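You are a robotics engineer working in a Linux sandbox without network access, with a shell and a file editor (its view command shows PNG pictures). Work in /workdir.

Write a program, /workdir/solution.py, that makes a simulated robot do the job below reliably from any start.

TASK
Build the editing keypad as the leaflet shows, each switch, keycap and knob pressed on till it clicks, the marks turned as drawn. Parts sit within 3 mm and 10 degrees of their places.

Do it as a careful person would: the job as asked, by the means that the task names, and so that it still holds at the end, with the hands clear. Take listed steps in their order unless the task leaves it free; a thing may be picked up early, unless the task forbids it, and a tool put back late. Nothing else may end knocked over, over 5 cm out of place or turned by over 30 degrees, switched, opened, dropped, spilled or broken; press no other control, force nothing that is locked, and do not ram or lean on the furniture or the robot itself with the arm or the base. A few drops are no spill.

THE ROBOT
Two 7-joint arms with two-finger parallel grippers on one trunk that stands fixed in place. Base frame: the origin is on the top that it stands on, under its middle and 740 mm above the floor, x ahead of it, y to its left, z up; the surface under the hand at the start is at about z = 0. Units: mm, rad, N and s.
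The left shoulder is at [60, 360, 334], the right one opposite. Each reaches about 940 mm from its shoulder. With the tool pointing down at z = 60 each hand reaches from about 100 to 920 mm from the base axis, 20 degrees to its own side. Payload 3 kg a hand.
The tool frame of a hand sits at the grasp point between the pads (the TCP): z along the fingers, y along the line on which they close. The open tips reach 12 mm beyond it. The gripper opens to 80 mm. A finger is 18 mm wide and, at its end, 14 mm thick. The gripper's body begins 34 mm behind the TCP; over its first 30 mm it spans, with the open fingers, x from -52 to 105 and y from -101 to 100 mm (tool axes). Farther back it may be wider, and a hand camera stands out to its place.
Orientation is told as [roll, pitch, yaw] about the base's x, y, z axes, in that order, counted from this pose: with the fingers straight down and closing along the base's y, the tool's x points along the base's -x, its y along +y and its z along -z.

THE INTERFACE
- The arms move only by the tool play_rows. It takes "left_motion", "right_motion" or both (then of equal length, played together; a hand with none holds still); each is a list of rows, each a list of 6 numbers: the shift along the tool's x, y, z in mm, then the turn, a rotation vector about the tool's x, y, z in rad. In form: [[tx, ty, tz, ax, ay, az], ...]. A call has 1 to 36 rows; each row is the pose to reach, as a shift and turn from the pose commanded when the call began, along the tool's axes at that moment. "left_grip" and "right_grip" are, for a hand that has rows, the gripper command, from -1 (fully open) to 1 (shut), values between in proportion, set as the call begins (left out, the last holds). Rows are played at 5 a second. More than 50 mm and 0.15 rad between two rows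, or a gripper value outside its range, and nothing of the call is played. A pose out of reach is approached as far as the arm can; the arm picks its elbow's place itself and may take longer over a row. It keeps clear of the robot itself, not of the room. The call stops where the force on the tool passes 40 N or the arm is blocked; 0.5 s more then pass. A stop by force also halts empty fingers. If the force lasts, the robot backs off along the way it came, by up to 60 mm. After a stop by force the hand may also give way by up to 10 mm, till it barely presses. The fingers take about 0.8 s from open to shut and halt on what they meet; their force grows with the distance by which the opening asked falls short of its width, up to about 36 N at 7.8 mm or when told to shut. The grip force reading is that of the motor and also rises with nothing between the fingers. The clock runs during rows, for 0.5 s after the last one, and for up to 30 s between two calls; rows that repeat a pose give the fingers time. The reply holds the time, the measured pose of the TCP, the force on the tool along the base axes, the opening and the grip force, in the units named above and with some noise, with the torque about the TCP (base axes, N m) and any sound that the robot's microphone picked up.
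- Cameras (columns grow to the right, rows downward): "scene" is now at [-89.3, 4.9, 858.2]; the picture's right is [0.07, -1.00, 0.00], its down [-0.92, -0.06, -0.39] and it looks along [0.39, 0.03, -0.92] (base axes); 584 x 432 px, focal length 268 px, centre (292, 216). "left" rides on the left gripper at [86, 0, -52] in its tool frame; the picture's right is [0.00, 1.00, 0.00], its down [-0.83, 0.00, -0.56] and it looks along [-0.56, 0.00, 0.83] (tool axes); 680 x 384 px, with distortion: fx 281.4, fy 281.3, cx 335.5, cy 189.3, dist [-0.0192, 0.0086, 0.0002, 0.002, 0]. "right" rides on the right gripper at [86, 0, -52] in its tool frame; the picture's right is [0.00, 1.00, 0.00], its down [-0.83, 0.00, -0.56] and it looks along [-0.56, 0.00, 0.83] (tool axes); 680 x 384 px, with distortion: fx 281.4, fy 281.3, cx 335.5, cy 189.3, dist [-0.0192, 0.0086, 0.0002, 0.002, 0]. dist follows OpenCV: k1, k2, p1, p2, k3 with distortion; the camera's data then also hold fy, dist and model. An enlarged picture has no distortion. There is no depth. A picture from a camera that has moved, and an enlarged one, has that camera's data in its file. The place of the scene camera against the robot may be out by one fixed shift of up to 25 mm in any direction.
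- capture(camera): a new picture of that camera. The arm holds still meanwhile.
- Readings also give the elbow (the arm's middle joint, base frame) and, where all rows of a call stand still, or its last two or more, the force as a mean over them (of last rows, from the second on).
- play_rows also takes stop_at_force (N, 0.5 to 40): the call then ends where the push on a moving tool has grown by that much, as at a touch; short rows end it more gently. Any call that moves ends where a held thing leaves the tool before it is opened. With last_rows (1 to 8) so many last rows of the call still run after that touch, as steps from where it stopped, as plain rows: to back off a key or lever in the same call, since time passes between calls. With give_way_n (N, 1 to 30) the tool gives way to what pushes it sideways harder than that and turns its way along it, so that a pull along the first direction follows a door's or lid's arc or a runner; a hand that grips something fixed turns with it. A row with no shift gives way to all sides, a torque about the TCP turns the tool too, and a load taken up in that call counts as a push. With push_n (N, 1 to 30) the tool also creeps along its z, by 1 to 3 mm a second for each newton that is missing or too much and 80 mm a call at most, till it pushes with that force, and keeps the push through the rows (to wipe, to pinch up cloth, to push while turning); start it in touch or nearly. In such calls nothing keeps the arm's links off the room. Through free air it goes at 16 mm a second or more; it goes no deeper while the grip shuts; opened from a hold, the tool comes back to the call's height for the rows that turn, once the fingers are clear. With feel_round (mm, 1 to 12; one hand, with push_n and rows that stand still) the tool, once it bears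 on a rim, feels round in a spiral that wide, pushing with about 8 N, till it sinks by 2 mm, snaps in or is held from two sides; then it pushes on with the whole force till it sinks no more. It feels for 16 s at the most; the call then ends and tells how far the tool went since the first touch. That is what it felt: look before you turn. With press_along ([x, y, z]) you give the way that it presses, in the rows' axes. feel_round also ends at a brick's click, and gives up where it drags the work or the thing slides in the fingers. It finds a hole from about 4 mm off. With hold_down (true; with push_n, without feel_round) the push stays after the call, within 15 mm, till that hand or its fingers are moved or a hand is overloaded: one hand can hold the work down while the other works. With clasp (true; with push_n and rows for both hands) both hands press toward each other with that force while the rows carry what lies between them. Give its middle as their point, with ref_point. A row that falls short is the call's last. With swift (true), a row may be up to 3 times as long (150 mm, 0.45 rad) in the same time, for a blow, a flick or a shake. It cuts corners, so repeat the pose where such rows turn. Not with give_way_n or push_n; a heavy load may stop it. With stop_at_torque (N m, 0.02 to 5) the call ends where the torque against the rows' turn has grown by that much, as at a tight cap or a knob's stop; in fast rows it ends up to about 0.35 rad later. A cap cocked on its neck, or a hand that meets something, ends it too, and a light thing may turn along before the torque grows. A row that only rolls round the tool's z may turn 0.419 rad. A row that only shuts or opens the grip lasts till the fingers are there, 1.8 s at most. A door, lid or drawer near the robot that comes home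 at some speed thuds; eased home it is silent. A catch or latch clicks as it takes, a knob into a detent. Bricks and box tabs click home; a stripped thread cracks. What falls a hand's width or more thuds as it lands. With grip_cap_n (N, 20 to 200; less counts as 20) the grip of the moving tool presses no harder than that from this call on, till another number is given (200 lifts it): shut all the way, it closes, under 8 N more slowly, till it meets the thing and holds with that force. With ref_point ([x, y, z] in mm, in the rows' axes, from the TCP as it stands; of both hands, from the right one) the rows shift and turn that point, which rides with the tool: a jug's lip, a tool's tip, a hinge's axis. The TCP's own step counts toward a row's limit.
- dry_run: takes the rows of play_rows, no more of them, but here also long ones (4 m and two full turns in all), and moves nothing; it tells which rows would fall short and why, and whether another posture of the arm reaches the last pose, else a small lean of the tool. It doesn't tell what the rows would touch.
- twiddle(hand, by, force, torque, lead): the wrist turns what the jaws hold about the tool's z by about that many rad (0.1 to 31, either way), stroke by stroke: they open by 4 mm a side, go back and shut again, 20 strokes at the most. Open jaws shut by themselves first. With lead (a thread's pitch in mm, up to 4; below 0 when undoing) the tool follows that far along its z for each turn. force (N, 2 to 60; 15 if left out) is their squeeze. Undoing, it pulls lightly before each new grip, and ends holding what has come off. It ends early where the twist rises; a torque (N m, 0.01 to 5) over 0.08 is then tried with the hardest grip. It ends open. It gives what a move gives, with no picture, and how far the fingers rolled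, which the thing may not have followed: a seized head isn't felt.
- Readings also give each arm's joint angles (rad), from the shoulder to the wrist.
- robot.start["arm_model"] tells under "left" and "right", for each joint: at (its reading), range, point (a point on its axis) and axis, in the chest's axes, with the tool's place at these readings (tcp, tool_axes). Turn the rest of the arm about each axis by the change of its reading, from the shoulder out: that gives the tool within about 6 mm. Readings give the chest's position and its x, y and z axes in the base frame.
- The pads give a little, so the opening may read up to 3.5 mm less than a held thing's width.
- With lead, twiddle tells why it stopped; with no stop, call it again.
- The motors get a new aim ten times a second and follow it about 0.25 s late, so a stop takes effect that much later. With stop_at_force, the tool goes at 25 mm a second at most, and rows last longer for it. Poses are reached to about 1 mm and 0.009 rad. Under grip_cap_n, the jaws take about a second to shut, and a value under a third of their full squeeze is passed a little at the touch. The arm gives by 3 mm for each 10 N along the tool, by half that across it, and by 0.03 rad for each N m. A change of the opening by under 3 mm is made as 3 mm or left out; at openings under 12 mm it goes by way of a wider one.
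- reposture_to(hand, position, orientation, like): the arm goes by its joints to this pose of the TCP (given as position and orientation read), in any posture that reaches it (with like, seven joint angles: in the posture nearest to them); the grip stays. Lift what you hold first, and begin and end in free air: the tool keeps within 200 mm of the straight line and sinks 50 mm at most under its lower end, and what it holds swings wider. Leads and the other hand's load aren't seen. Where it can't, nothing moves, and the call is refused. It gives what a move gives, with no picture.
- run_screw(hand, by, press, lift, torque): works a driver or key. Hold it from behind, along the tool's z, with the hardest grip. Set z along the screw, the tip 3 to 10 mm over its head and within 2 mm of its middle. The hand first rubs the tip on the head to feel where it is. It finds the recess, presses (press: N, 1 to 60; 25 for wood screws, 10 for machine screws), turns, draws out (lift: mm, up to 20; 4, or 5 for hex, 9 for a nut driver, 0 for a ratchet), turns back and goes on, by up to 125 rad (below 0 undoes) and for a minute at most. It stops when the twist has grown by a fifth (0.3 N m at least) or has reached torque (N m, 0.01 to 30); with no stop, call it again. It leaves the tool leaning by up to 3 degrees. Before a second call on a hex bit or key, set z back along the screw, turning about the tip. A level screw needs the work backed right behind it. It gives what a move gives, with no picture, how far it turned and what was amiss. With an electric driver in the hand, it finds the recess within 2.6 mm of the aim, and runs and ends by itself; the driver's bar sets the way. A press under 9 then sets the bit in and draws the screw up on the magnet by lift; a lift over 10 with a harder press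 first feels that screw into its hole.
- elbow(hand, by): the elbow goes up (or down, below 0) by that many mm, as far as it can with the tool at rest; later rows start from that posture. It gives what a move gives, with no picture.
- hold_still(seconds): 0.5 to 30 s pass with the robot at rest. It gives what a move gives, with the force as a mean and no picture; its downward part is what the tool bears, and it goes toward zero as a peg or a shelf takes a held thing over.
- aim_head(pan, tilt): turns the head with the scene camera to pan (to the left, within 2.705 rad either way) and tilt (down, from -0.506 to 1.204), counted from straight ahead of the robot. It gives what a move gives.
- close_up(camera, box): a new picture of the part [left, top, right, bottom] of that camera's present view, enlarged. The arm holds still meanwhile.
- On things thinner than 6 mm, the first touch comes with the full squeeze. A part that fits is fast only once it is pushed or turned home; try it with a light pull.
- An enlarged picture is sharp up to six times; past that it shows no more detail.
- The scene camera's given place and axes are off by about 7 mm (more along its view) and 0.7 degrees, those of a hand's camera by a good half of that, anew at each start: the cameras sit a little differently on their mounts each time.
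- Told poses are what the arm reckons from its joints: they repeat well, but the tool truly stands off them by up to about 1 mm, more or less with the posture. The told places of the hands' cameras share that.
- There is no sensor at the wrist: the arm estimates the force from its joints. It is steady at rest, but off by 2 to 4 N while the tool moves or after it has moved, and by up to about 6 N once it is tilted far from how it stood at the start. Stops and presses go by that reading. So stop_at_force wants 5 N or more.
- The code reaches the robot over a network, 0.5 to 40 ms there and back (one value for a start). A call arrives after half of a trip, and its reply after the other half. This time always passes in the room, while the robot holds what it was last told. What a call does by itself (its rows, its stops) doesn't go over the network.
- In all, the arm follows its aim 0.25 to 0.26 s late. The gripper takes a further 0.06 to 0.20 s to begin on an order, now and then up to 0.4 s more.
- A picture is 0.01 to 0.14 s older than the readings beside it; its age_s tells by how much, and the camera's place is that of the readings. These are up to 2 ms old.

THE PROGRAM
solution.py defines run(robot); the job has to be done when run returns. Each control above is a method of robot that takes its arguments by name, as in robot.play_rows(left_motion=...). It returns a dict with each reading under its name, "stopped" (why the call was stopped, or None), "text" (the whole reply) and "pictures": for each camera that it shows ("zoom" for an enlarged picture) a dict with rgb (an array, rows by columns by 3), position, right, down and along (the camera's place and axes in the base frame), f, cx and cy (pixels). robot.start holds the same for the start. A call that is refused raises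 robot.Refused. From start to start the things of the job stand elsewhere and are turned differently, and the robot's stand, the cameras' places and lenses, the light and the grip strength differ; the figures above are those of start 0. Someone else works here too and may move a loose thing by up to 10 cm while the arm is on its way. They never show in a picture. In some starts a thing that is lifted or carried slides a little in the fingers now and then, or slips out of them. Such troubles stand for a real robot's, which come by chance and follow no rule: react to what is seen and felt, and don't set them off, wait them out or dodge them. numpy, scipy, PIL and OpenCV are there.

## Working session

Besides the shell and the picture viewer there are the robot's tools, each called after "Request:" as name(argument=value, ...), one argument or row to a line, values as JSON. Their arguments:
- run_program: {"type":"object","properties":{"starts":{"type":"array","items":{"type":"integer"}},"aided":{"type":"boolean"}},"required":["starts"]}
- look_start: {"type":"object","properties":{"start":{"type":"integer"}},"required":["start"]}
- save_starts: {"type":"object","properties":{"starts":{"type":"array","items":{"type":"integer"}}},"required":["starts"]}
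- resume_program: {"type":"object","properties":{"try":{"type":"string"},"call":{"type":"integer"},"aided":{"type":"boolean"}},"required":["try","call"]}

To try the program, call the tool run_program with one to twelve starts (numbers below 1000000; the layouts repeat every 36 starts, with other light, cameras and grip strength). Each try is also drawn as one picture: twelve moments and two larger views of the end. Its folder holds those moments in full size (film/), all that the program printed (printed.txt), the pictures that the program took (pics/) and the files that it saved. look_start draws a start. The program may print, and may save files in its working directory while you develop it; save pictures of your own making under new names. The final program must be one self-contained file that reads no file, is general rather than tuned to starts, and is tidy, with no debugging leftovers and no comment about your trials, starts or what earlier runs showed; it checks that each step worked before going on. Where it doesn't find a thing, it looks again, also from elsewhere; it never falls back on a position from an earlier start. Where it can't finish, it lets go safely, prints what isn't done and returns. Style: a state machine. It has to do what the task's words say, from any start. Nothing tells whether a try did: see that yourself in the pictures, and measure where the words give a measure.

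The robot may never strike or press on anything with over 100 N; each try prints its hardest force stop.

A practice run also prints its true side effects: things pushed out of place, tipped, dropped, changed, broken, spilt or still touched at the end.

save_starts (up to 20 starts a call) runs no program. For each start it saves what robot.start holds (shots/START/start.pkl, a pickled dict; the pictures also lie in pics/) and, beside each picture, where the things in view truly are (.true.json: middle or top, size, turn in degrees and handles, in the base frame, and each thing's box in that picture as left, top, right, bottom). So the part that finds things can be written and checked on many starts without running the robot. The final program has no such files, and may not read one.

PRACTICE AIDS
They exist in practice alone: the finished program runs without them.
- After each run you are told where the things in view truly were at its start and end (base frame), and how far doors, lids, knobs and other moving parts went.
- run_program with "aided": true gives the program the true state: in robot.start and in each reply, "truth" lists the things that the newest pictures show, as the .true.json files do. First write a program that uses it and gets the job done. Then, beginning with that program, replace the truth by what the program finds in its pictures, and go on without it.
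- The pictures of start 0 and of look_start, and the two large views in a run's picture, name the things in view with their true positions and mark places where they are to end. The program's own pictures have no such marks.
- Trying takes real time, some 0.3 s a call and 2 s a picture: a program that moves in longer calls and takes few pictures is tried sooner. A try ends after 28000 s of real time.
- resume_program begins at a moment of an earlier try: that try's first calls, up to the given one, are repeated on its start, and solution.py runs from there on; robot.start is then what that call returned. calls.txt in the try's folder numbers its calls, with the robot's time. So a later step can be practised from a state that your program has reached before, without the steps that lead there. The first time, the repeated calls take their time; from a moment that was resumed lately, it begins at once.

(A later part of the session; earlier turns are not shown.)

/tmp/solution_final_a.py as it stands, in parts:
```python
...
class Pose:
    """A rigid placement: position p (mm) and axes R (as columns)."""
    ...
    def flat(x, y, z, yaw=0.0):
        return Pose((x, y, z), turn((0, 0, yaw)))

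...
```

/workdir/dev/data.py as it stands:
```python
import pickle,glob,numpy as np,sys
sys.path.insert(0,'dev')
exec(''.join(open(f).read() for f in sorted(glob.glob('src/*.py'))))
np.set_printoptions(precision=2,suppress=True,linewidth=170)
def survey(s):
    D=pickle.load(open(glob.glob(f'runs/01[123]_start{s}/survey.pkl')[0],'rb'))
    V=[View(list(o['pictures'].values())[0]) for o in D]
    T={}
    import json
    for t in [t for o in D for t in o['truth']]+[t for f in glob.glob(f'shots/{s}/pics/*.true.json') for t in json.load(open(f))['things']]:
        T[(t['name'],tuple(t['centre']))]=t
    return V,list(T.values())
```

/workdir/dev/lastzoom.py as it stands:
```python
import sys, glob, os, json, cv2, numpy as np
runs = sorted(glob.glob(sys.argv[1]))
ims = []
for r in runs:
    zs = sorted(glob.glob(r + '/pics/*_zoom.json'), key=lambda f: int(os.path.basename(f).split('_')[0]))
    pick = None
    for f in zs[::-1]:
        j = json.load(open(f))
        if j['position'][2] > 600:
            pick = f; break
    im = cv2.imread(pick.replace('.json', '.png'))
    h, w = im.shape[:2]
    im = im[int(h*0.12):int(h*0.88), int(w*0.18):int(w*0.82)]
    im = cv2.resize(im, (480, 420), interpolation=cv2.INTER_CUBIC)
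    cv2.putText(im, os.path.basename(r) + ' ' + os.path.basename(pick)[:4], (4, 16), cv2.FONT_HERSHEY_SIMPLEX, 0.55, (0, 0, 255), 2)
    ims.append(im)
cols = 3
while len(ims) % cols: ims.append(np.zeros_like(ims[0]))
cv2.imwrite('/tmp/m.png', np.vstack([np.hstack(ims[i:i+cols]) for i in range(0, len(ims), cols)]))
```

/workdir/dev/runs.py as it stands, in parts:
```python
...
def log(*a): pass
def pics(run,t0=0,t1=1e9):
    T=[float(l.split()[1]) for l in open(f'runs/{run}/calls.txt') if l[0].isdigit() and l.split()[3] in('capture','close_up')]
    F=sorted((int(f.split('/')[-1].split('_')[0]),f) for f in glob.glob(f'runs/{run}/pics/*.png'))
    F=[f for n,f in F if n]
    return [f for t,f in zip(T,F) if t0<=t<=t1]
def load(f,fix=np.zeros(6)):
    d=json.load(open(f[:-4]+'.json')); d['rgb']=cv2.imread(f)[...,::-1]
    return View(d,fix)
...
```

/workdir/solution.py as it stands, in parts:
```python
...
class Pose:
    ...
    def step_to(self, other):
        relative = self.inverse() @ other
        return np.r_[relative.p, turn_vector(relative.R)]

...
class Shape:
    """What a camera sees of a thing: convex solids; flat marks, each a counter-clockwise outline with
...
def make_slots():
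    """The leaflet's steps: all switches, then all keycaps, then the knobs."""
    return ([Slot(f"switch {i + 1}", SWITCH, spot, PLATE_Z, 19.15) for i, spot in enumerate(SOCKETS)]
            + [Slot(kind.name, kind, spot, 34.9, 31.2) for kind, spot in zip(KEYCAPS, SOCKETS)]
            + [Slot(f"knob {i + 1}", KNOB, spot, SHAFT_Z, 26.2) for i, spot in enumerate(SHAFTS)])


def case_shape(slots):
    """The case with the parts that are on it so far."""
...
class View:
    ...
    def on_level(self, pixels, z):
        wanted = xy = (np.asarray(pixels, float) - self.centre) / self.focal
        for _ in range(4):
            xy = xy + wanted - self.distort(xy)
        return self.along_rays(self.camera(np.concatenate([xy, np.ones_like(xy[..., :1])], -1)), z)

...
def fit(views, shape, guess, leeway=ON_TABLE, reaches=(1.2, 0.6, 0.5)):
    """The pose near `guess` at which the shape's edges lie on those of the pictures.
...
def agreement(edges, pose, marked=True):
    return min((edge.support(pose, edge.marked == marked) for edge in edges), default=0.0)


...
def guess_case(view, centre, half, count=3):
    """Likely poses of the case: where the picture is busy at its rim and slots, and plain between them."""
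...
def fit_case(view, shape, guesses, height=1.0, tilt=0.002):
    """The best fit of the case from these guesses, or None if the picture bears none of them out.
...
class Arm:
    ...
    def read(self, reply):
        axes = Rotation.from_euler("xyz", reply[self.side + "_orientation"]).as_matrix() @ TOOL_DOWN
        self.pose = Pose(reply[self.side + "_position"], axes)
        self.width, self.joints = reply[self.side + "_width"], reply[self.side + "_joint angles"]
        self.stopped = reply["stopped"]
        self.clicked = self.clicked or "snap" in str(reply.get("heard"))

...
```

View /tmp/m.png

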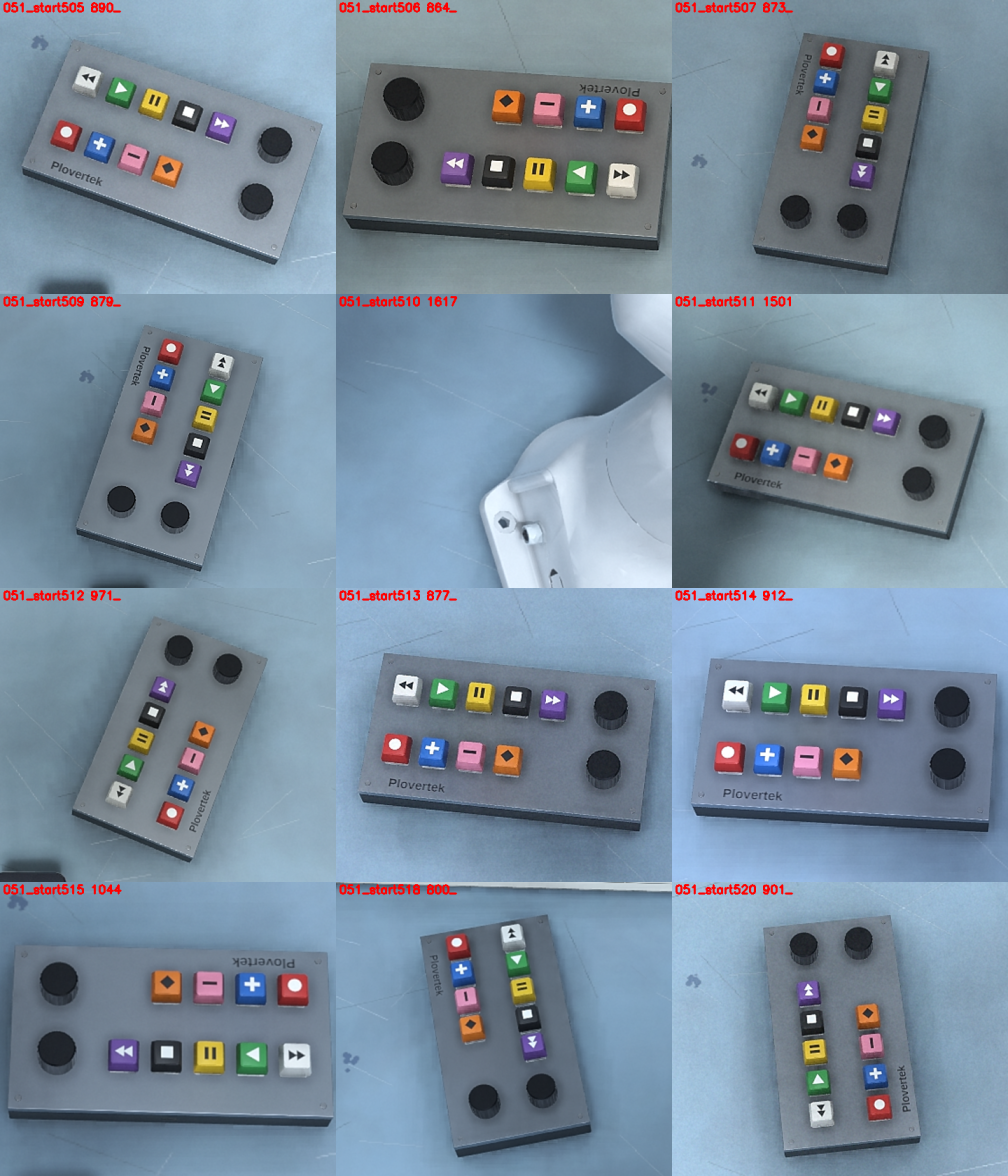

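Request:
run_program(
  starts=[521,522,523,530,531,532,533,534,535,536,537,538],
)

```text
start 521: the program ran to its end; ended at 940 s after 892 calls; force stops 2, the hardest at 40 N; side effects: none; picture: runs/052_start521/film.png
truly, at the start (base frame, mm): keypad case middle [225.0, 112.0, 19.0], turned -86.0 degrees; key switch middle [437.0, 131.0, 8.0], turned -104.0 degrees; black keycap middle [464.0, -65.0, 5.0], turned -9.0 degrees; key switch middle [516.0, 401.0, 8.0], turned 93.0 degrees; red keycap middle [430.0, 40.0, 5.0], turned 64.0 degrees; key switch middle [420.0, 407.0, 8.0], turned -83.0 degrees; pink keycap middle [385.0, -106.0, 5.0], turned 93.0 degrees; knurled knob middle [185.0, 330.0, 9.0], turned -135.0 degrees; knurled knob middle [346.0, -147.0, 9.0], turned -96.0 degrees; leaflet middle [595.0, 90.0, 133.0], turned -89.0 degrees
truly, at the end (base frame, mm): keypad case middle [231.0, 112.0, 19.0], turned -86.0 degrees; key switch middle [208.0, 108.0, 27.0], turned 94.0 degrees; white keycap middle [247.0, 185.0, 36.0], turned -86.0 degrees; key switch middle [249.0, 160.0, 27.0], turned -176.0 degrees; green keycap middle [249.0, 160.0, 36.0], turned -86.0 degrees; key switch middle [254.0, 86.0, 27.0], turned 4.0 degrees; yellow keycap middle [250.0, 136.0, 36.0], turned -86.0 degrees; key switch middle [203.0, 183.0, 27.0], turned 3.0 degrees; black keycap middle [252.0, 111.0, 36.0], turned 94.0 degrees; key switch middle [247.0, 185.0, 27.0], turned 94.0 degrees; purple keycap middle [254.0, 86.0, 36.0], turned -86.0 degrees; key switch middle [207.0, 133.0, 27.0], turned 94.0 degrees; red keycap middle [203.0, 183.0, 36.0], turned -177.0 degrees; key switch middle [252.0, 111.0, 27.0], turned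 4.0 degrees; blue keycap middle [205.0, 158.0, 36.0], turned 93.0 degrees; key switch middle [205.0, 158.0, 27.0], turned -176.0 degrees
The keypad is built.

start 522: the program ran to its end; ended at 1534 s after 1395 calls; force stops 2, the hardest at 40 N; side effects: none; picture: runs/052_start522/film.png
truly, at the start (base frame, mm): keypad case middle [152.0, 163.0, 19.0], turned 9.0 degrees; white keycap middle [309.0, 233.0, 5.0], turned 112.0 degrees; key switch middle [456.0, 356.0, 8.0], turned 81.0 degrees; green keycap middle [436.0, 240.0, 5.0], turned 18.0 degrees; yellow keycap middle [221.0, 30.0, 5.0], turned 90.0 degrees; black keycap middle [399.0, 112.0, 5.0], turned -173.0 degrees; purple keycap middle [319.0, 110.0, 5.0], turned -143.0 degrees; key switch middle [498.0, 432.0, 8.0], turned 32.0 degrees; red keycap middle [322.0, -14.0, 5.0], turned 2.0 degrees; pink keycap middle [259.0, 21.0, 5.0], turned -174.0 degrees; orange keycap middle [148.0, -113.0, 5.0], turned 1.0 degrees; knurled knob middle [249.0, -64.0, 9.0], turned 35.0 degrees; leaflet middle [586.0, 98.0, 133.0], turned -92.0 degrees
truly, at the end (base frame, mm): keypad case middle [169.0, 116.0, 19.0], turned 26.0 degrees; key switch middle [163.0, 136.0, 27.0], turned -64.0 degrees; white keycap middle [95.0, 104.0, 36.0], turned 26.0 degrees; key switch middle [182.0, 97.0, 27.0], turned -155.0 degrees; green keycap middle [118.0, 115.0, 36.0], turned 26.0 degrees; key switch middle [140.0, 125.0, 27.0], turned 116.0 degrees; yellow keycap middle [140.0, 125.0, 36.0], turned 26.0 degrees; key switch middle [118.0, 115.0, 27.0], turned 116.0 degrees; black keycap middle [163.0, 136.0, 36.0], turned -154.0 degrees; key switch middle [114.0, 64.0, 27.0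], turned -154.0 degrees; purple keycap middle [185.0, 147.0, 36.0], turned 26.0 degrees; key switch middle [137.0, 75.0, 27.0], turned 26.0 degrees; red keycap middle [114.0, 64.0, 36.0], turned 26.0 degrees; key switch middle [185.0, 147.0, 27.0], turned 26.0 degrees; blue keycap middle [137.0, 75.0, 36.0], turned -154.0 degrees; key switch middle [159.0, 86.0, 27.0], turned -154.0 degrees
The keypad is built.

start 523: the program ran to its end; ended at 1337 s after 1118 calls; force stops 2, the hardest at 40 N; side effects: none; picture: runs/052_start523/film.png
truly, at the start (base frame, mm): keypad case middle [284.0, 177.0, 19.0], turned -82.0 degrees; white keycap middle [456.0, 71.0, 5.0], turned 0.0 degrees; green keycap middle [418.0, -166.0, 5.0], turned -167.0 degrees; key switch middle [445.0, 318.0, 8.0], turned -24.0 degrees; yellow keycap middle [383.0, 131.0, 5.0], turned 32.0 degrees; key switch middle [426.0, 446.0, 8.0], turned -155.0 degrees; key switch middle [474.0, 525.0, 8.0], turned 96.0 degrees; key switch middle [396.0, 274.0, 8.0], turned -108.0 degrees; pink keycap middle [402.0, -55.0, 5.0], turned 46.0 degrees; key switch middle [430.0, 208.0, 8.0], turned -108.0 degrees; knurled knob middle [225.0, 330.0, 9.0], turned 117.0 degrees; leaflet middle [600.0, 222.0, 133.0], turned -91.0 degrees
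truly, at the end (base frame, mm): keypad case middle [358.0, 106.0, 19.0], turned -109.0 degrees; key switch middle [385.0, 120.0, 27.0], turned 161.0 degrees; white keycap middle [402.0, 167.0, 36.0], turned -109.0 degrees; key switch middle [335.0, 111.0, 27.0], turned -19.0 degrees; green keycap middle [393.0, 144.0, 36.0], turned -109.0 degrees; key switch middle [360.0, 182.0, 27.0], turned -19.0 degrees; yellow keycap middle [385.0, 120.0, 36.0], turned -109.0 degrees; key switch middle [352.0, 158.0, 27.0], turned 71.0 degrees; black keycap middle [377.0, 96.0, 36.0], turned -19.0 degrees; key switch middle [344.0, 134.0, 27.0], turned -109.0 degrees; purple keycap middle [369.0, 73.0, 36.0], turned -109.0 degrees; key switch middle [402.0, 167.0, 27.0], turned -109.0 degrees; red keycap middle [360.0, 182.0, 36.0], turned 71.0 degrees; key switch middle [393.0, 144.0, 27.0], turned -109.0 degrees; blue keycap middle [352.0, 158.0, 36.0], turned -109.0 degrees; key switch middle [369.0, 73.0, 27.0], turned -109.0 degrees
The keypad is built.

start 530: the program ran to its end; ended at 1203 s after 1182 calls; force stops 3, the hardest at 40 N; side effects: none; picture: runs/052_start530/film.png
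truly, at the start (base frame, mm): keypad case middle [353.0, 131.0, 19.0], turned 0.0 degrees; yellow keycap middle [461.0, 27.0, 5.0], turned 174.0 degrees; key switch middle [423.0, 308.0, 8.0], turned -54.0 degrees; knurled knob middle [445.0, -88.0, 9.0], turned -2.0 degrees; leaflet middle [590.0, 146.0, 133.0], turned -90.0 degrees
truly, at the end (base frame, mm): keypad case middle [351.0, 132.0, 19.0], turned 0.0 degrees; key switch middle [329.0, 109.0, 27.0], turned -90.0 degrees; white keycap middle [279.0, 153.0, 36.0], turned -1.0 degrees; key switch middle [354.0, 109.0, 27.0], turned -91.0 degrees; green keycap middle [304.0, 153.0, 36.0], turned 0.0 degrees; key switch middle [279.0, 153.0, 27.0], turned 90.0 degrees; yellow keycap middle [329.0, 153.0, 36.0], turned 180.0 degrees; key switch middle [304.0, 153.0, 27.0], turned 180.0 degrees; black keycap middle [354.0, 153.0, 36.0], turned -91.0 degrees; key switch middle [379.0, 152.0, 27.0], turned 179.0 degrees; purple keycap middle [379.0, 152.0, 36.0], turned -1.0 degrees; key switch middle [304.0, 109.0, 27.0], turned 0.0 degrees; red keycap middle [279.0, 109.0, 36.0], turned -1.0 degrees; key switch middle [329.0, 153.0, 27.0], turned -90.0 degrees; blue keycap middle [304.0, 109.0, 36.0], turned 89.0 degrees; key switch middle [354.0, 153.0, 27.0], turned 179.0 degrees
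The keypad is built.

start 531: the program ran to its end; ended at 1080 s after 1013 calls; force stops 0; side effects: none; picture: runs/052_start531/film.png
truly, at the start (base frame, mm): keypad case middle [280.0, 90.0, 19.0], turned -90.0 degrees; white keycap middle [115.0, -82.0, 5.0], turned 163.0 degrees; green keycap middle [157.0, 194.0, 5.0], turned -16.0 degrees; black keycap middle [99.0, 53.0, 5.0], turned -49.0 degrees; purple keycap middle [191.0, -27.0, 5.0], turned -47.0 degrees; red keycap middle [435.0, 138.0, 5.0], turned 150.0 degrees; blue keycap middle [307.0, -190.0, 5.0], turned 39.0 degrees; pink keycap middle [220.0, -142.0, 5.0], turned 32.0 degrees; orange keycap middle [444.0, -51.0, 5.0], turned -43.0 degrees; knurled knob middle [250.0, 226.0, 9.0], turned -80.0 degrees; knurled knob middle [161.0, 22.0, 9.0], turned 4.0 degrees; leaflet middle [596.0, 102.0, 133.0], turned -91.0 degrees
truly, at the end (base frame, mm): keypad case middle [281.0, 78.0, 19.0], turned -91.0 degrees; key switch middle [303.0, 125.0, 27.0], turned 179.0 degrees; white keycap middle [304.0, 150.0, 36.0], turned -92.0 degrees; key switch middle [260.0, 151.0, 27.0], turned -1.0 degrees; green keycap middle [303.0, 125.0, 36.0], turned -91.0 degrees; key switch middle [302.0, 50.0, 27.0], turned 89.0 degrees; yellow keycap middle [303.0, 100.0, 36.0], turned -91.0 degrees; key switch middle [303.0, 100.0, 27.0], turned -91.0 degrees; black keycap middle [302.0, 75.0, 36.0], turned 179.0 degrees; key switch middle [260.0, 126.0, 27.0], turned -2.0 degrees; purple keycap middle [302.0, 50.0, 36.0], turned -91.0 degrees; key switch middle [304.0, 150.0, 27.0], turned -2.0 degrees; red keycap middle [260.0, 151.0, 36.0], turned -91.0 degrees; key switch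 middle [258.0, 76.0, 27.0], turned -1.0 degrees; blue keycap middle [260.0, 126.0, 36.0], turned -2.0 degrees; key switch middle [259.0, 101.0, 27.0], turned 179.0 degrees
The keypad is built.

start 532: the program ran to its end; ended at 1051 s after 1011 calls; force stops 1, the hardest at 40 N; side effects: none; picture: runs/052_start532/film.png
truly, at the start (base frame, mm): keypad case middle [261.0, -47.0, 19.0], turned 94.0 degrees; white keycap middle [467.0, -83.0, 5.0], turned -179.0 degrees; key switch middle [372.0, -15.0, 8.0], turned -172.0 degrees; yellow keycap middle [445.0, -11.0, 5.0], turned -46.0 degrees; key switch middle [423.0, 142.0, 8.0], turned 38.0 degrees; purple keycap middle [384.0, -234.0, 5.0], turned -42.0 degrees; red keycap middle [529.0, -243.0, 5.0], turned 105.0 degrees; pink keycap middle [361.0, -101.0, 5.0], turned -39.0 degrees; key switch middle [449.0, 289.0, 8.0], turned 55.0 degrees; orange keycap middle [337.0, -184.0, 5.0], turned 15.0 degrees; knurled knob middle [218.0, 293.0, 9.0], turned -80.0 degrees; knurled knob middle [311.0, -244.0, 9.0], turned -90.0 degrees; leaflet middle [591.0, 4.0, 133.0], turned -90.0 degrees
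truly, at the end (base frame, mm): keypad case middle [265.0, -43.0, 19.0], turned 94.0 degrees; key switch middle [244.0, -42.0, 27.0], turned -176.0 degrees; white keycap middle [249.0, -117.0, 36.0], turned 94.0 degrees; key switch middle [290.0, -64.0, 27.0], turned -86.0 degrees; green keycap middle [247.0, -92.0, 36.0], turned 94.0 degrees; key switch middle [247.0, -92.0, 27.0], turned -176.0 degrees; yellow keycap middle [246.0, -67.0, 36.0], turned -86.0 degrees; key switch middle [249.0, -117.0, 27.0], turned 94.0 degrees; black keycap middle [244.0, -42.0, 36.0], turned -86.0 degrees; key switch middle [242.0, -17.0, 27.0], turned 94.0 degrees; purple keycap middle [242.0, -17.0, 36.0], turned 94.0 degrees; key switch middle [291.0, -89.0, 27.0], turned -177.0 degrees; red keycap middle [293.0, -114.0, 36.0], turned -86.0 degrees; key switch middle [288.0, -39.0, 27.0], turned -86.0 degrees; blue keycap middle [291.0, -89.0, 36.0], turned -87.0 degrees; key switch middle [246.0, -67.0, 27.0], turned -86.0 degrees
The keypad is built.

start 533: the program ran to its end; ended at 883 s after 853 calls; force stops 0; side effects: none; picture: runs/052_start533/film.png
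truly, at the start (base frame, mm): keypad case middle [310.0, -50.0, 19.0], turned 90.0 degrees; white keycap middle [477.0, -268.0, 5.0], turned 120.0 degrees; yellow keycap middle [388.0, -251.0, 5.0], turned -1.0 degrees; purple keycap middle [407.0, -61.0, 5.0], turned 44.0 degrees; key switch middle [415.0, 56.0, 8.0], turned -127.0 degrees; blue keycap middle [411.0, 135.0, 5.0], turned 139.0 degrees; key switch middle [406.0, 11.0, 8.0], turned -108.0 degrees; orange keycap middle [413.0, -195.0, 5.0], turned -120.0 degrees; knurled knob middle [69.0, 153.0, 9.0], turned -179.0 degrees; knurled knob middle [65.0, -138.0, 9.0], turned -173.0 degrees; leaflet middle [566.0, 15.0, 133.0], turned -86.0 degrees
truly, at the end (base frame, mm): keypad case middle [309.0, -54.0, 19.0], turned 89.0 degrees; key switch middle [288.0, -26.0, 27.0], turned 179.0 degrees; white keycap middle [287.0, -126.0, 36.0], turned 89.0 degrees; key switch middle [330.0, -127.0, 27.0], turned 179.0 degrees; green keycap middle [287.0, -101.0, 36.0], turned 90.0 degrees; key switch middle [287.0, -101.0, 27.0], turned 179.0 degrees; yellow keycap middle [287.0, -76.0, 36.0], turned -91.0 degrees; key switch middle [288.0, -51.0, 27.0], turned -1.0 degrees; black keycap middle [288.0, -51.0, 36.0], turned 179.0 degrees; key switch middle [331.0, -77.0, 27.0], turned -1.0 degrees; purple keycap middle [288.0, -26.0, 36.0], turned 89.0 degrees; key switch middle [287.0, -126.0, 27.0], turned 179.0 degrees; red keycap middle [330.0, -127.0, 36.0], turned -91.0 degrees; key switch middle [332.0, -52.0, 27.0], turned -1.0 degrees; blue keycap middle [331.0, -102.0, 36.0], turned 179.0 degrees; key switch middle [331.0, -102.0, 27.0], turned -1.0 degrees
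The keypad is built.

start 534: the program ran to its end; ended at 901 s after 861 calls; force stops 1, the hardest at 40 N; side effects: none; picture: runs/052_start534/film.png
truly, at the start (base frame, mm): keypad case middle [218.0, 35.0, 19.0], turned -87.0 degrees; key switch middle [335.0, 218.0, 8.0], turned 82.0 degrees; white keycap middle [359.0, -62.0, 5.0], turned 104.0 degrees; yellow keycap middle [318.0, -53.0, 5.0], turned 72.0 degrees; black keycap middle [389.0, -282.0, 5.0], turned -60.0 degrees; key switch middle [360.0, 143.0, 8.0], turned -48.0 degrees; red keycap middle [352.0, -119.0, 5.0], turned 125.0 degrees; key switch middle [366.0, 284.0, 8.0], turned -2.0 degrees; blue keycap middle [312.0, 14.0, 5.0], turned 101.0 degrees; pink keycap middle [369.0, -185.0, 5.0], turned 0.0 degrees; key switch middle [370.0, 236.0, 8.0], turned 147.0 degrees; knurled knob middle [183.0, 329.0, 9.0], turned -6.0 degrees; knurled knob middle [328.0, -330.0, 9.0], turned -96.0 degrees; leaflet middle [549.0, -47.0, 133.0], turned -90.0 degrees
truly, at the end (base frame, mm): keypad case middle [217.0, 35.0, 19.0], turned -86.0 degrees; key switch middle [235.0, 83.0, 27.0], turned 94.0 degrees; white keycap middle [233.0, 108.0, 36.0], turned -86.0 degrees; key switch middle [233.0, 108.0, 27.0], turned -86.0 degrees; green keycap middle [235.0, 83.0, 36.0], turned -86.0 degrees; key switch middle [240.0, 8.0, 27.0], turned 94.0 degrees; yellow keycap middle [236.0, 58.0, 36.0], turned 94.0 degrees; key switch middle [189.0, 105.0, 27.0], turned -176.0 degrees; black keycap middle [238.0, 33.0, 36.0], turned -176.0 degrees; key switch middle [193.0, 55.0, 27.0], turned 94.0 degrees; purple keycap middle [240.0, 8.0, 36.0], turned -86.0 degrees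; key switch middle [238.0, 33.0, 27.0], turned -86.0 degrees; red keycap middle [189.0, 105.0, 36.0], turned -176.0 degrees; key switch middle [236.0, 58.0, 27.0], turned 4.0 degrees; blue keycap middle [191.0, 80.0, 36.0], turned -177.0 degrees; key switch middle [194.0, 31.0, 27.0], turned 94.0 degrees
The keypad is built.

start 535: the program ran to its end; ended at 856 s after 831 calls; force stops 0; side effects: none; picture: runs/052_start535/film.png
truly, at the start (base frame, mm): keypad case middle [313.0, 94.0, 19.0], turned 89.0 degrees; white keycap middle [220.0, 171.0, 5.0], turned 158.0 degrees; green keycap middle [275.0, -175.0, 5.0], turned -84.0 degrees; yellow keycap middle [168.0, -243.0, 5.0], turned -144.0 degrees; purple keycap middle [448.0, -111.0, 5.0], turned -49.0 degrees; red keycap middle [222.0, -33.0, 5.0], turned 68.0 degrees; blue keycap middle [147.0, 193.0, 5.0], turned -82.0 degrees; pink keycap middle [193.0, -79.0, 5.0], turned 53.0 degrees; orange keycap middle [325.0, -224.0, 5.0], turned 83.0 degrees; knurled knob middle [280.0, 225.0, 9.0], turned 96.0 degrees; knurled knob middle [118.0, -48.0, 9.0], turned 163.0 degrees; leaflet middle [594.0, 91.0, 133.0], turned -90.0 degrees
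truly, at the end (base frame, mm): keypad case middle [314.0, 95.0, 19.0], turned 89.0 degrees; key switch middle [293.0, 98.0, 27.0], turned 89.0 degrees; white keycap middle [292.0, 23.0, 36.0], turned 89.0 degrees; key switch middle [292.0, 23.0, 27.0], turned 89.0 degrees; green keycap middle [292.0, 48.0, 36.0], turned 89.0 degrees; key switch middle [337.0, 73.0, 27.0], turned 89.0 degrees; yellow keycap middle [293.0, 73.0, 36.0], turned -91.0 degrees; key switch middle [336.0, 23.0, 27.0], turned -91.0 degrees; black keycap middle [293.0, 98.0, 36.0], turned 89.0 degrees; key switch middle [336.0, 48.0, 27.0], turned 179.0 degrees; purple keycap middle [293.0, 123.0, 36.0], turned 89.0 degrees; key switch middle [293.0, 123.0, 27.0], turned -1.0 degrees; red keycap middle [336.0, 23.0, 36.0], turned 89.0 degrees; key switch middle [292.0, 48.0, 27.0], turned -1.0 degrees; blue keycap middle [336.0, 48.0, 36.0], turned -91.0 degrees; key switch middle [337.0, 98.0, 27.0], turned 89.0 degrees
The keypad is built.

start 536: the program ran to its end; ended at 751 s after 782 calls; force stops 0; side effects: none; picture: runs/052_start536/film.png
truly, at the start (base frame, mm): keypad case middle [357.0, 19.0, 19.0], turned 163.0 degrees; white keycap middle [143.0, 32.0, 5.0], turned 31.0 degrees; black keycap middle [207.0, 64.0, 5.0], turned 144.0 degrees; purple keycap middle [177.0, -170.0, 5.0], turned -88.0 degrees; key switch middle [435.0, -145.0, 8.0], turned 111.0 degrees; red keycap middle [380.0, -233.0, 5.0], turned -62.0 degrees; blue keycap middle [160.0, -10.0, 5.0], turned 25.0 degrees; pink keycap middle [435.0, -86.0, 5.0], turned -115.0 degrees; orange keycap middle [398.0, -298.0, 5.0], turned 46.0 degrees; knurled knob middle [260.0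, 323.0, 9.0], turned 31.0 degrees; knurled knob middle [252.0, -179.0, 9.0], turned -105.0 degrees; leaflet middle [596.0, -47.0, 133.0], turned -87.0 degrees
truly, at the end (base frame, mm): keypad case middle [351.0, 18.0, 19.0], turned 162.0 degrees; key switch middle [413.0, -24.0, 27.0], turned -108.0 degrees; white keycap middle [413.0, -24.0, 36.0], turned 162.0 degrees; key switch middle [390.0, -16.0, 27.0], turned -18.0 degrees; green keycap middle [390.0, -16.0, 36.0], turned 162.0 degrees; key switch middle [379.0, 33.0, 27.0], turned -108.0 degrees; yellow keycap middle [366.0, -8.0, 36.0], turned 162.0 degrees; key switch middle [342.0, -1.0, 27.0], turned -18.0 degrees; black keycap middle [342.0, -1.0, 36.0], turned 162.0 degrees; key switch middle [427.0, 18.0, 27.0], turned -108.0 degrees; purple keycap middle [318.0, 7.0, 36.0], turned 162.0 degrees; key switch middle [366.0, -8.0, 27.0], turned 72.0 degrees; red keycap middle [427.0, 18.0, 36.0], turned -18.0 degrees; key switch middle [403.0, 26.0, 27.0], turned -18.0 degrees; blue keycap middle [403.0, 26.0, 36.0], turned -18.0 degrees; key switch middle [318.0, 7.0, 27.0], turned -18.0 degrees
The keypad is built.

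start 537: the program ran to its end; ended at 1140 s after 1315 calls; force stops 2, the hardest at 40 N; side effects: none; picture: runs/052_start537/film.png
truly, at the start (base frame, mm): keypad case middle [283.0, -126.0, 19.0], turned -92.0 degrees; green keycap middle [393.0, -13.0, 5.0], turned 3.0 degrees; yellow keycap middle [470.0, -227.0, 5.0], turned 170.0 degrees; key switch middle [390.0, 117.0, 8.0], turned 100.0 degrees; orange keycap middle [445.0, -149.0, 5.0], turned 174.0 degrees; knurled knob middle [39.0, 142.0, 9.0], turned -116.0 degrees; knurled knob middle [284.0, -337.0, 9.0], turned -10.0 degrees; leaflet middle [602.0, -81.0, 133.0], turned -91.0 degrees
truly, at the end (base frame, mm): keypad case middle [282.0, -123.0, 19.0], turned -92.0 degrees; key switch middle [261.0, -50.0, 27.0], turned -92.0 degrees; white keycap middle [305.0, -52.0, 36.0], turned -92.0 degrees; key switch middle [261.0, -75.0, 27.0], turned 178.0 degrees; green keycap middle [305.0, -77.0, 36.0], turned -92.0 degrees; key switch middle [305.0, -52.0, 27.0], turned -2.0 degrees; yellow keycap middle [304.0, -102.0, 36.0], turned -92.0 degrees; key switch middle [302.0, -152.0, 27.0], turned -92.0 degrees; black keycap middle [303.0, -127.0, 36.0], turned -92.0 degrees; key switch middle [303.0, -127.0, 27.0], turned 88.0 degrees; purple keycap middle [302.0, -152.0, 36.0], turned -92.0 degrees; key switch middle [304.0, -102.0, 27.0], turned -2.0 degrees; red keycap middle [261.0, -50.0, 36.0], turned -92.0 degrees; key switch middle [259.0, -125.0, 27.0], turned 178.0 degrees; blue keycap middle [261.0, -75.0, 36.0], turned 178.0 degrees; key switch middle [260.0, -100.0, 27.0], turned 88.0 degrees
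The keypad is built.

start 538: the program ran to its end; ended at 855 s after 815 calls; force stops 0; side effects: none; picture: runs/052_start538/film.png
truly, at the start (base frame, mm): keypad case middle [288.0, 63.0, 19.0], turned -92.0 degrees; green keycap middle [395.0, -204.0, 5.0], turned 58.0 degrees; key switch middle [459.0, 388.0, 8.0], turned -3.0 degrees; black keycap middle [398.0, -263.0, 5.0], turned 174.0 degrees; key switch middle [464.0, 103.0, 8.0], turned 106.0 degrees; red keycap middle [430.0, -93.0, 5.0], turned -39.0 degrees; knurled knob middle [425.0, 118.0, 9.0], turned 4.0 degrees; knurled knob middle [359.0, -130.0, 9.0], turned -18.0 degrees; leaflet middle [597.0, 100.0, 133.0], turned -93.0 degrees
truly, at the end (base frame, mm): keypad case middle [289.0, 62.0, 19.0], turned -92.0 degrees; key switch middle [312.0, 108.0, 27.0], turned 178.0 degrees; white keycap middle [312.0, 133.0, 36.0], turned -92.0 degrees; key switch middle [267.0, 85.0, 27.0], turned 178.0 degrees; green keycap middle [312.0, 108.0, 36.0], turned -92.0 degrees; key switch middle [310.0, 58.0, 27.0], turned 88.0 degrees; yellow keycap middle [311.0, 83.0, 36.0], turned -91.0 degrees; key switch middle [268.0, 110.0, 27.0], turned -92.0 degrees; black keycap middle [310.0, 58.0, 36.0], turned 178.0 degrees; key switch middle [309.0, 33.0, 27.0], turned 178.0 degrees; purple keycap middle [309.0, 33.0, 36.0], turned -92.0 degrees; key switch middle [266.0, 60.0, 27.0], turned -92.0 degrees; red keycap middle [268.0, 135.0, 36.0], turned -2.0 degrees; key switch middle [312.0, 133.0, 27.0], turned 88.0 degrees; blue keycap middle [268.0, 110.0, 36.0], turned 88.0 degrees; key switch middle [311.0, 83.0, 27.0], turned 88.0 degrees
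The keypad is built.
```

```bash
cd /workdir; python dev/lastzoom.py 'runs/052_*'; python - <<'EOF'
import cv2
im = cv2.imread('/tmp/m.png'); cv2.imwrite('/tmp/m.png', cv2.resize(im, None, fx=0.7, fy=0.7, interpolation=cv2.INTER_AREA))
EOF
cat > /tmp/meas.py <<'EOF'
exec(open('/workdir/dev/runs.py').read())
import os
slots=make_slots()
for s in slots: s.filled=True
shape=case_shape(slots)
for r in sorted(glob.glob('runs/05[12]_*')):
    run=os.path.basename(r)
    if run.endswith('510'): continue
    F=pics(run)
    f=[f for f in F if f.endswith('zoom.png') and json.load(open(f[:-4]+'.json'))['position'][2]>600][-1]
    v=load(f)
    c=v.on_level(v.size/2,24)
    case=fit_case(v,shape,guess_case(v,c,(40,40)),20.0,0.01)
    worst=[0,0,1]
    for s in slots[9:]:
        marks,home=s.kind.shape.marks,case@s.home
        pose,edges=fit([v],Shape([],marks) if marks else s.kind.shape,home,np.array([3,3,0.05,1e-5,1e-5,0.3]),(4,2,1,0.5))
        st=home.step_to(pose)
        worst=[max(worst[0],np.linalg.norm(st[:2])),max(worst[1],abs(np.degrees(st[5])) if s.kind.name!='red keycap' else 0),min(worst[2],agreement(edges,pose,bool(marks)))]
    # episodes in which a hand photographed the whole case from above straight after having gone down to a part
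    calls=[l.split() for l in open(f'runs/{run}/calls.txt') if l[0].isdigit()]
    print(run,'worst offset %.1f mm, turn %.1f deg, support %.2f'%tuple(worst))
EOF
python /tmp/meas.py; head -3 runs/052_start530/calls.txt; awk 'NF>4' runs/052_start530/calls.txt | head -3; md5sum solution.py runs/052_start530/solution.py runs/051_start505/solution.py
```

```text
051_start505 worst offset 0.4 mm, turn 0.3 deg, support 0.88
051_start506 worst offset 0.2 mm, turn 0.2 deg, support 0.82
1 1.9 s play_rows
2 6.9 s play_rows
3 9.4 s reposture_to
d6bee5f73d4b101dfb9c775e2cca7fdf  solution.py
d6bee5f73d4b101dfb9c775e2cca7fdf  runs/052_start530/solution.py
d6bee5f73d4b101dfb9c775e2cca7fdf  runs/051_start505/solution.pyTraceback (most recent call last):
  File "/tmp/meas.py", line 16, in <module>
    marks,home=s.kind.shape.marks,case@s.home
                                  ~~~~^~~~~~~
TypeError: unsupported operand type(s) for @: 'NoneType' and 'Pose'
```

View /tmp/m.png

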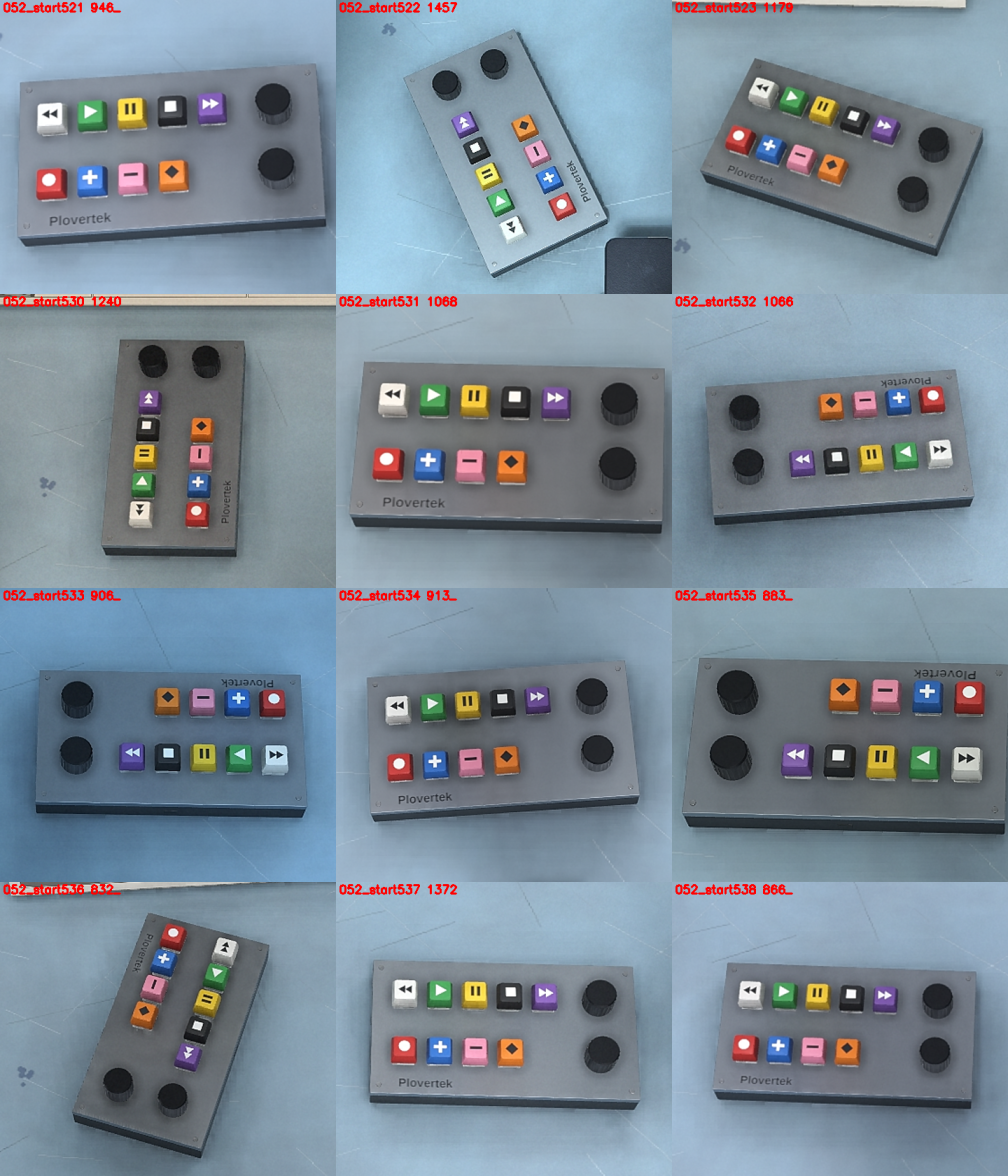

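```bash
cd /workdir; cat > /tmp/meas.py <<'EOF'
exec(open('/workdir/dev/runs.py').read())
import os
YAW={505:-111,506:86,507:170,509:162,511:-103,512:-23,513:-96,514:-93,515:88,518:-168,520:6,521:-86,522:26,523:-109,530:0,531:-91,532:94,533:89,534:-86,535:89,536:162,537:-92,538:-92}
slots=make_slots()
for s in slots: s.filled=True
shape=case_shape(slots)
W=[]
for r in sorted(glob.glob('runs/05[12]_*')):
    run=os.path.basename(r); n=int(run[-3:])
    if n not in YAW: continue
    f=[f for f in pics(run) if f.endswith('zoom.png') and json.load(open(f[:-4]+'.json'))['position'][2]>600][-1]
    v=load(f); c=v.on_level(v.size/2,24)
    best=(0,None)
    for dx,dy,dz in itertools.product((0,-5,5),(0,-5,5),(0,-20,20)):
        g=Pose.flat(*v.on_level(v.size/2,24+dz)[:2]+(dx,dy),dz,np.radians(YAW[n]))
        case=fit_case(v,shape,[g],20.0,0.01)
        if case:
            _,e=fit([v],shape,case,np.full(6,1e-5),(0.5,)); a=agreement(e,case)
            if a>best[0]: best=(a,case)
            if a>0.9: break
    case=best[1]; worst=[0,0,1]
    for s in slots[9:]:
        marks,home=s.kind.shape.marks,case@s.home
        pose,edges=fit([v],Shape([],marks) if marks else s.kind.shape,home,np.array([3,3,0.05,1e-5,1e-5,0.3]),(4,2,1,0.5))
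        st=home.step_to(pose)
        worst=[max(worst[0],np.linalg.norm(st[:2])),max(worst[1],abs(np.degrees(st[5])) if s.kind.name!='red keycap' else 0),min(worst[2],agreement(edges,pose,bool(marks)))]
    W.append(worst); print(n,'%.1f mm %.1f deg %.2f'%tuple(worst),end=' | ')
print('\nmax',np.max(W,0)[:2])
EOF
python /tmp/meas.py
cat > /tmp/lost.py <<'EOF'
import glob,json,os,sys,re
for pat in ('runs/050_*','runs/05[12]_*'):
    out=[]
    for r in sorted(glob.glob(pat)):
        calls=[l.split() for l in open(r+'/calls.txt') if l[0].isdigit()]
        F=[f for n,f in sorted((int(os.path.basename(f).split('_')[0]),f) for f in glob.glob(r+'/pics/*.json')) if n]
        it=iter(F); seq=[]; moves=0
        for c in calls:
            if c[3]=='play_rows': moves+=1
            if c[3] in('capture','close_up'):
                j=json.load(open(next(it))); seq.append((float(c[1]),c[3],j['position'][2],j['f'],moves)); moves=0
        n=0
        for a,b in zip(seq,seq[1:]):
            wide=b[1]=='close_up' and b[2]<600 and b[2]>200 and b[3]<330
            if wide and a[2]<200 and b[4]>=4 and a[0]>100: n+=1
        true=len(re.findall('held thing left',open(r+'/log.txt').read())) if os.path.exists(r+'/log.txt') else None
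        out.append((r[-3:],n,true))
    print(out)
EOF
python /tmp/lost.py
```

```text
505 0.4 mm 0.3 deg 0.88 | 506 0.2 mm 0.2 deg 0.82 | 507 0.4 mm 0.9 deg 0.89 | 509 0.2 mm 0.8 deg 0.76 | 511 0.8 mm 1.6 deg 0.91 | 512 0.4 mm 0.6 deg 0.94 | 513 0.2 mm 0.7 deg 0.85 | 514 0.2 mm 0.6 deg 0.81 | 515 0.3 mm 0.4 deg 0.77 | 518 0.5 mm 0.4 deg 0.87 | 520 0.3 mm 1.4 deg 0.81 | 521 0.3 mm 0.4 deg 0.74 | 522 0.5 mm 0.6 deg 0.95 | 523 0.7 mm 1.1 deg 0.95 | 530 0.5 mm 1.0 deg 0.92 | 531 0.1 mm 1.0 deg 0.89 | 532 0.3 mm 1.2 deg 0.81 | 533 0.4 mm 0.8 deg 0.94 | 534 0.3 mm 0.7 deg 0.85 | 535 0.5 mm 0.4 deg 0.86 | 536 0.4 mm 0.5 deg 0.81 | 537 0.5 mm 1.8 deg 0.87 | 538 0.2 mm 0.8 deg 0.85 | 
max [0.78 1.79]
[('468', 0, 0), ('472', 4, 3), ('480', 2, 1), ('481', 3, 1), ('483', 1, 1), ('488', 1, 0), ('489', 3, 0), ('490', 4, 3), ('491', 0, 0), ('492', 0, 0), ('493', 0, 0), ('503', 0, 0)]
[('505', 1, None), ('506', 0, None), ('507', 1, None), ('509', 0, None), ('510', 3, None), ('511', 5, None), ('512', 1, None), ('513', 1, None), ('514', 0, None), ('515', 1, None), ('518', 0, None), ('520', 0, None), ('521', 0, None), ('522', 3, None), ('523', 1, None), ('530', 5, None), ('531', 2, None), ('532', 0, None), ('533', 0, None), ('534', 1, None), ('535', 0, None), ('536', 0, None), ('537', 4, None), ('538', 1, None)]
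```

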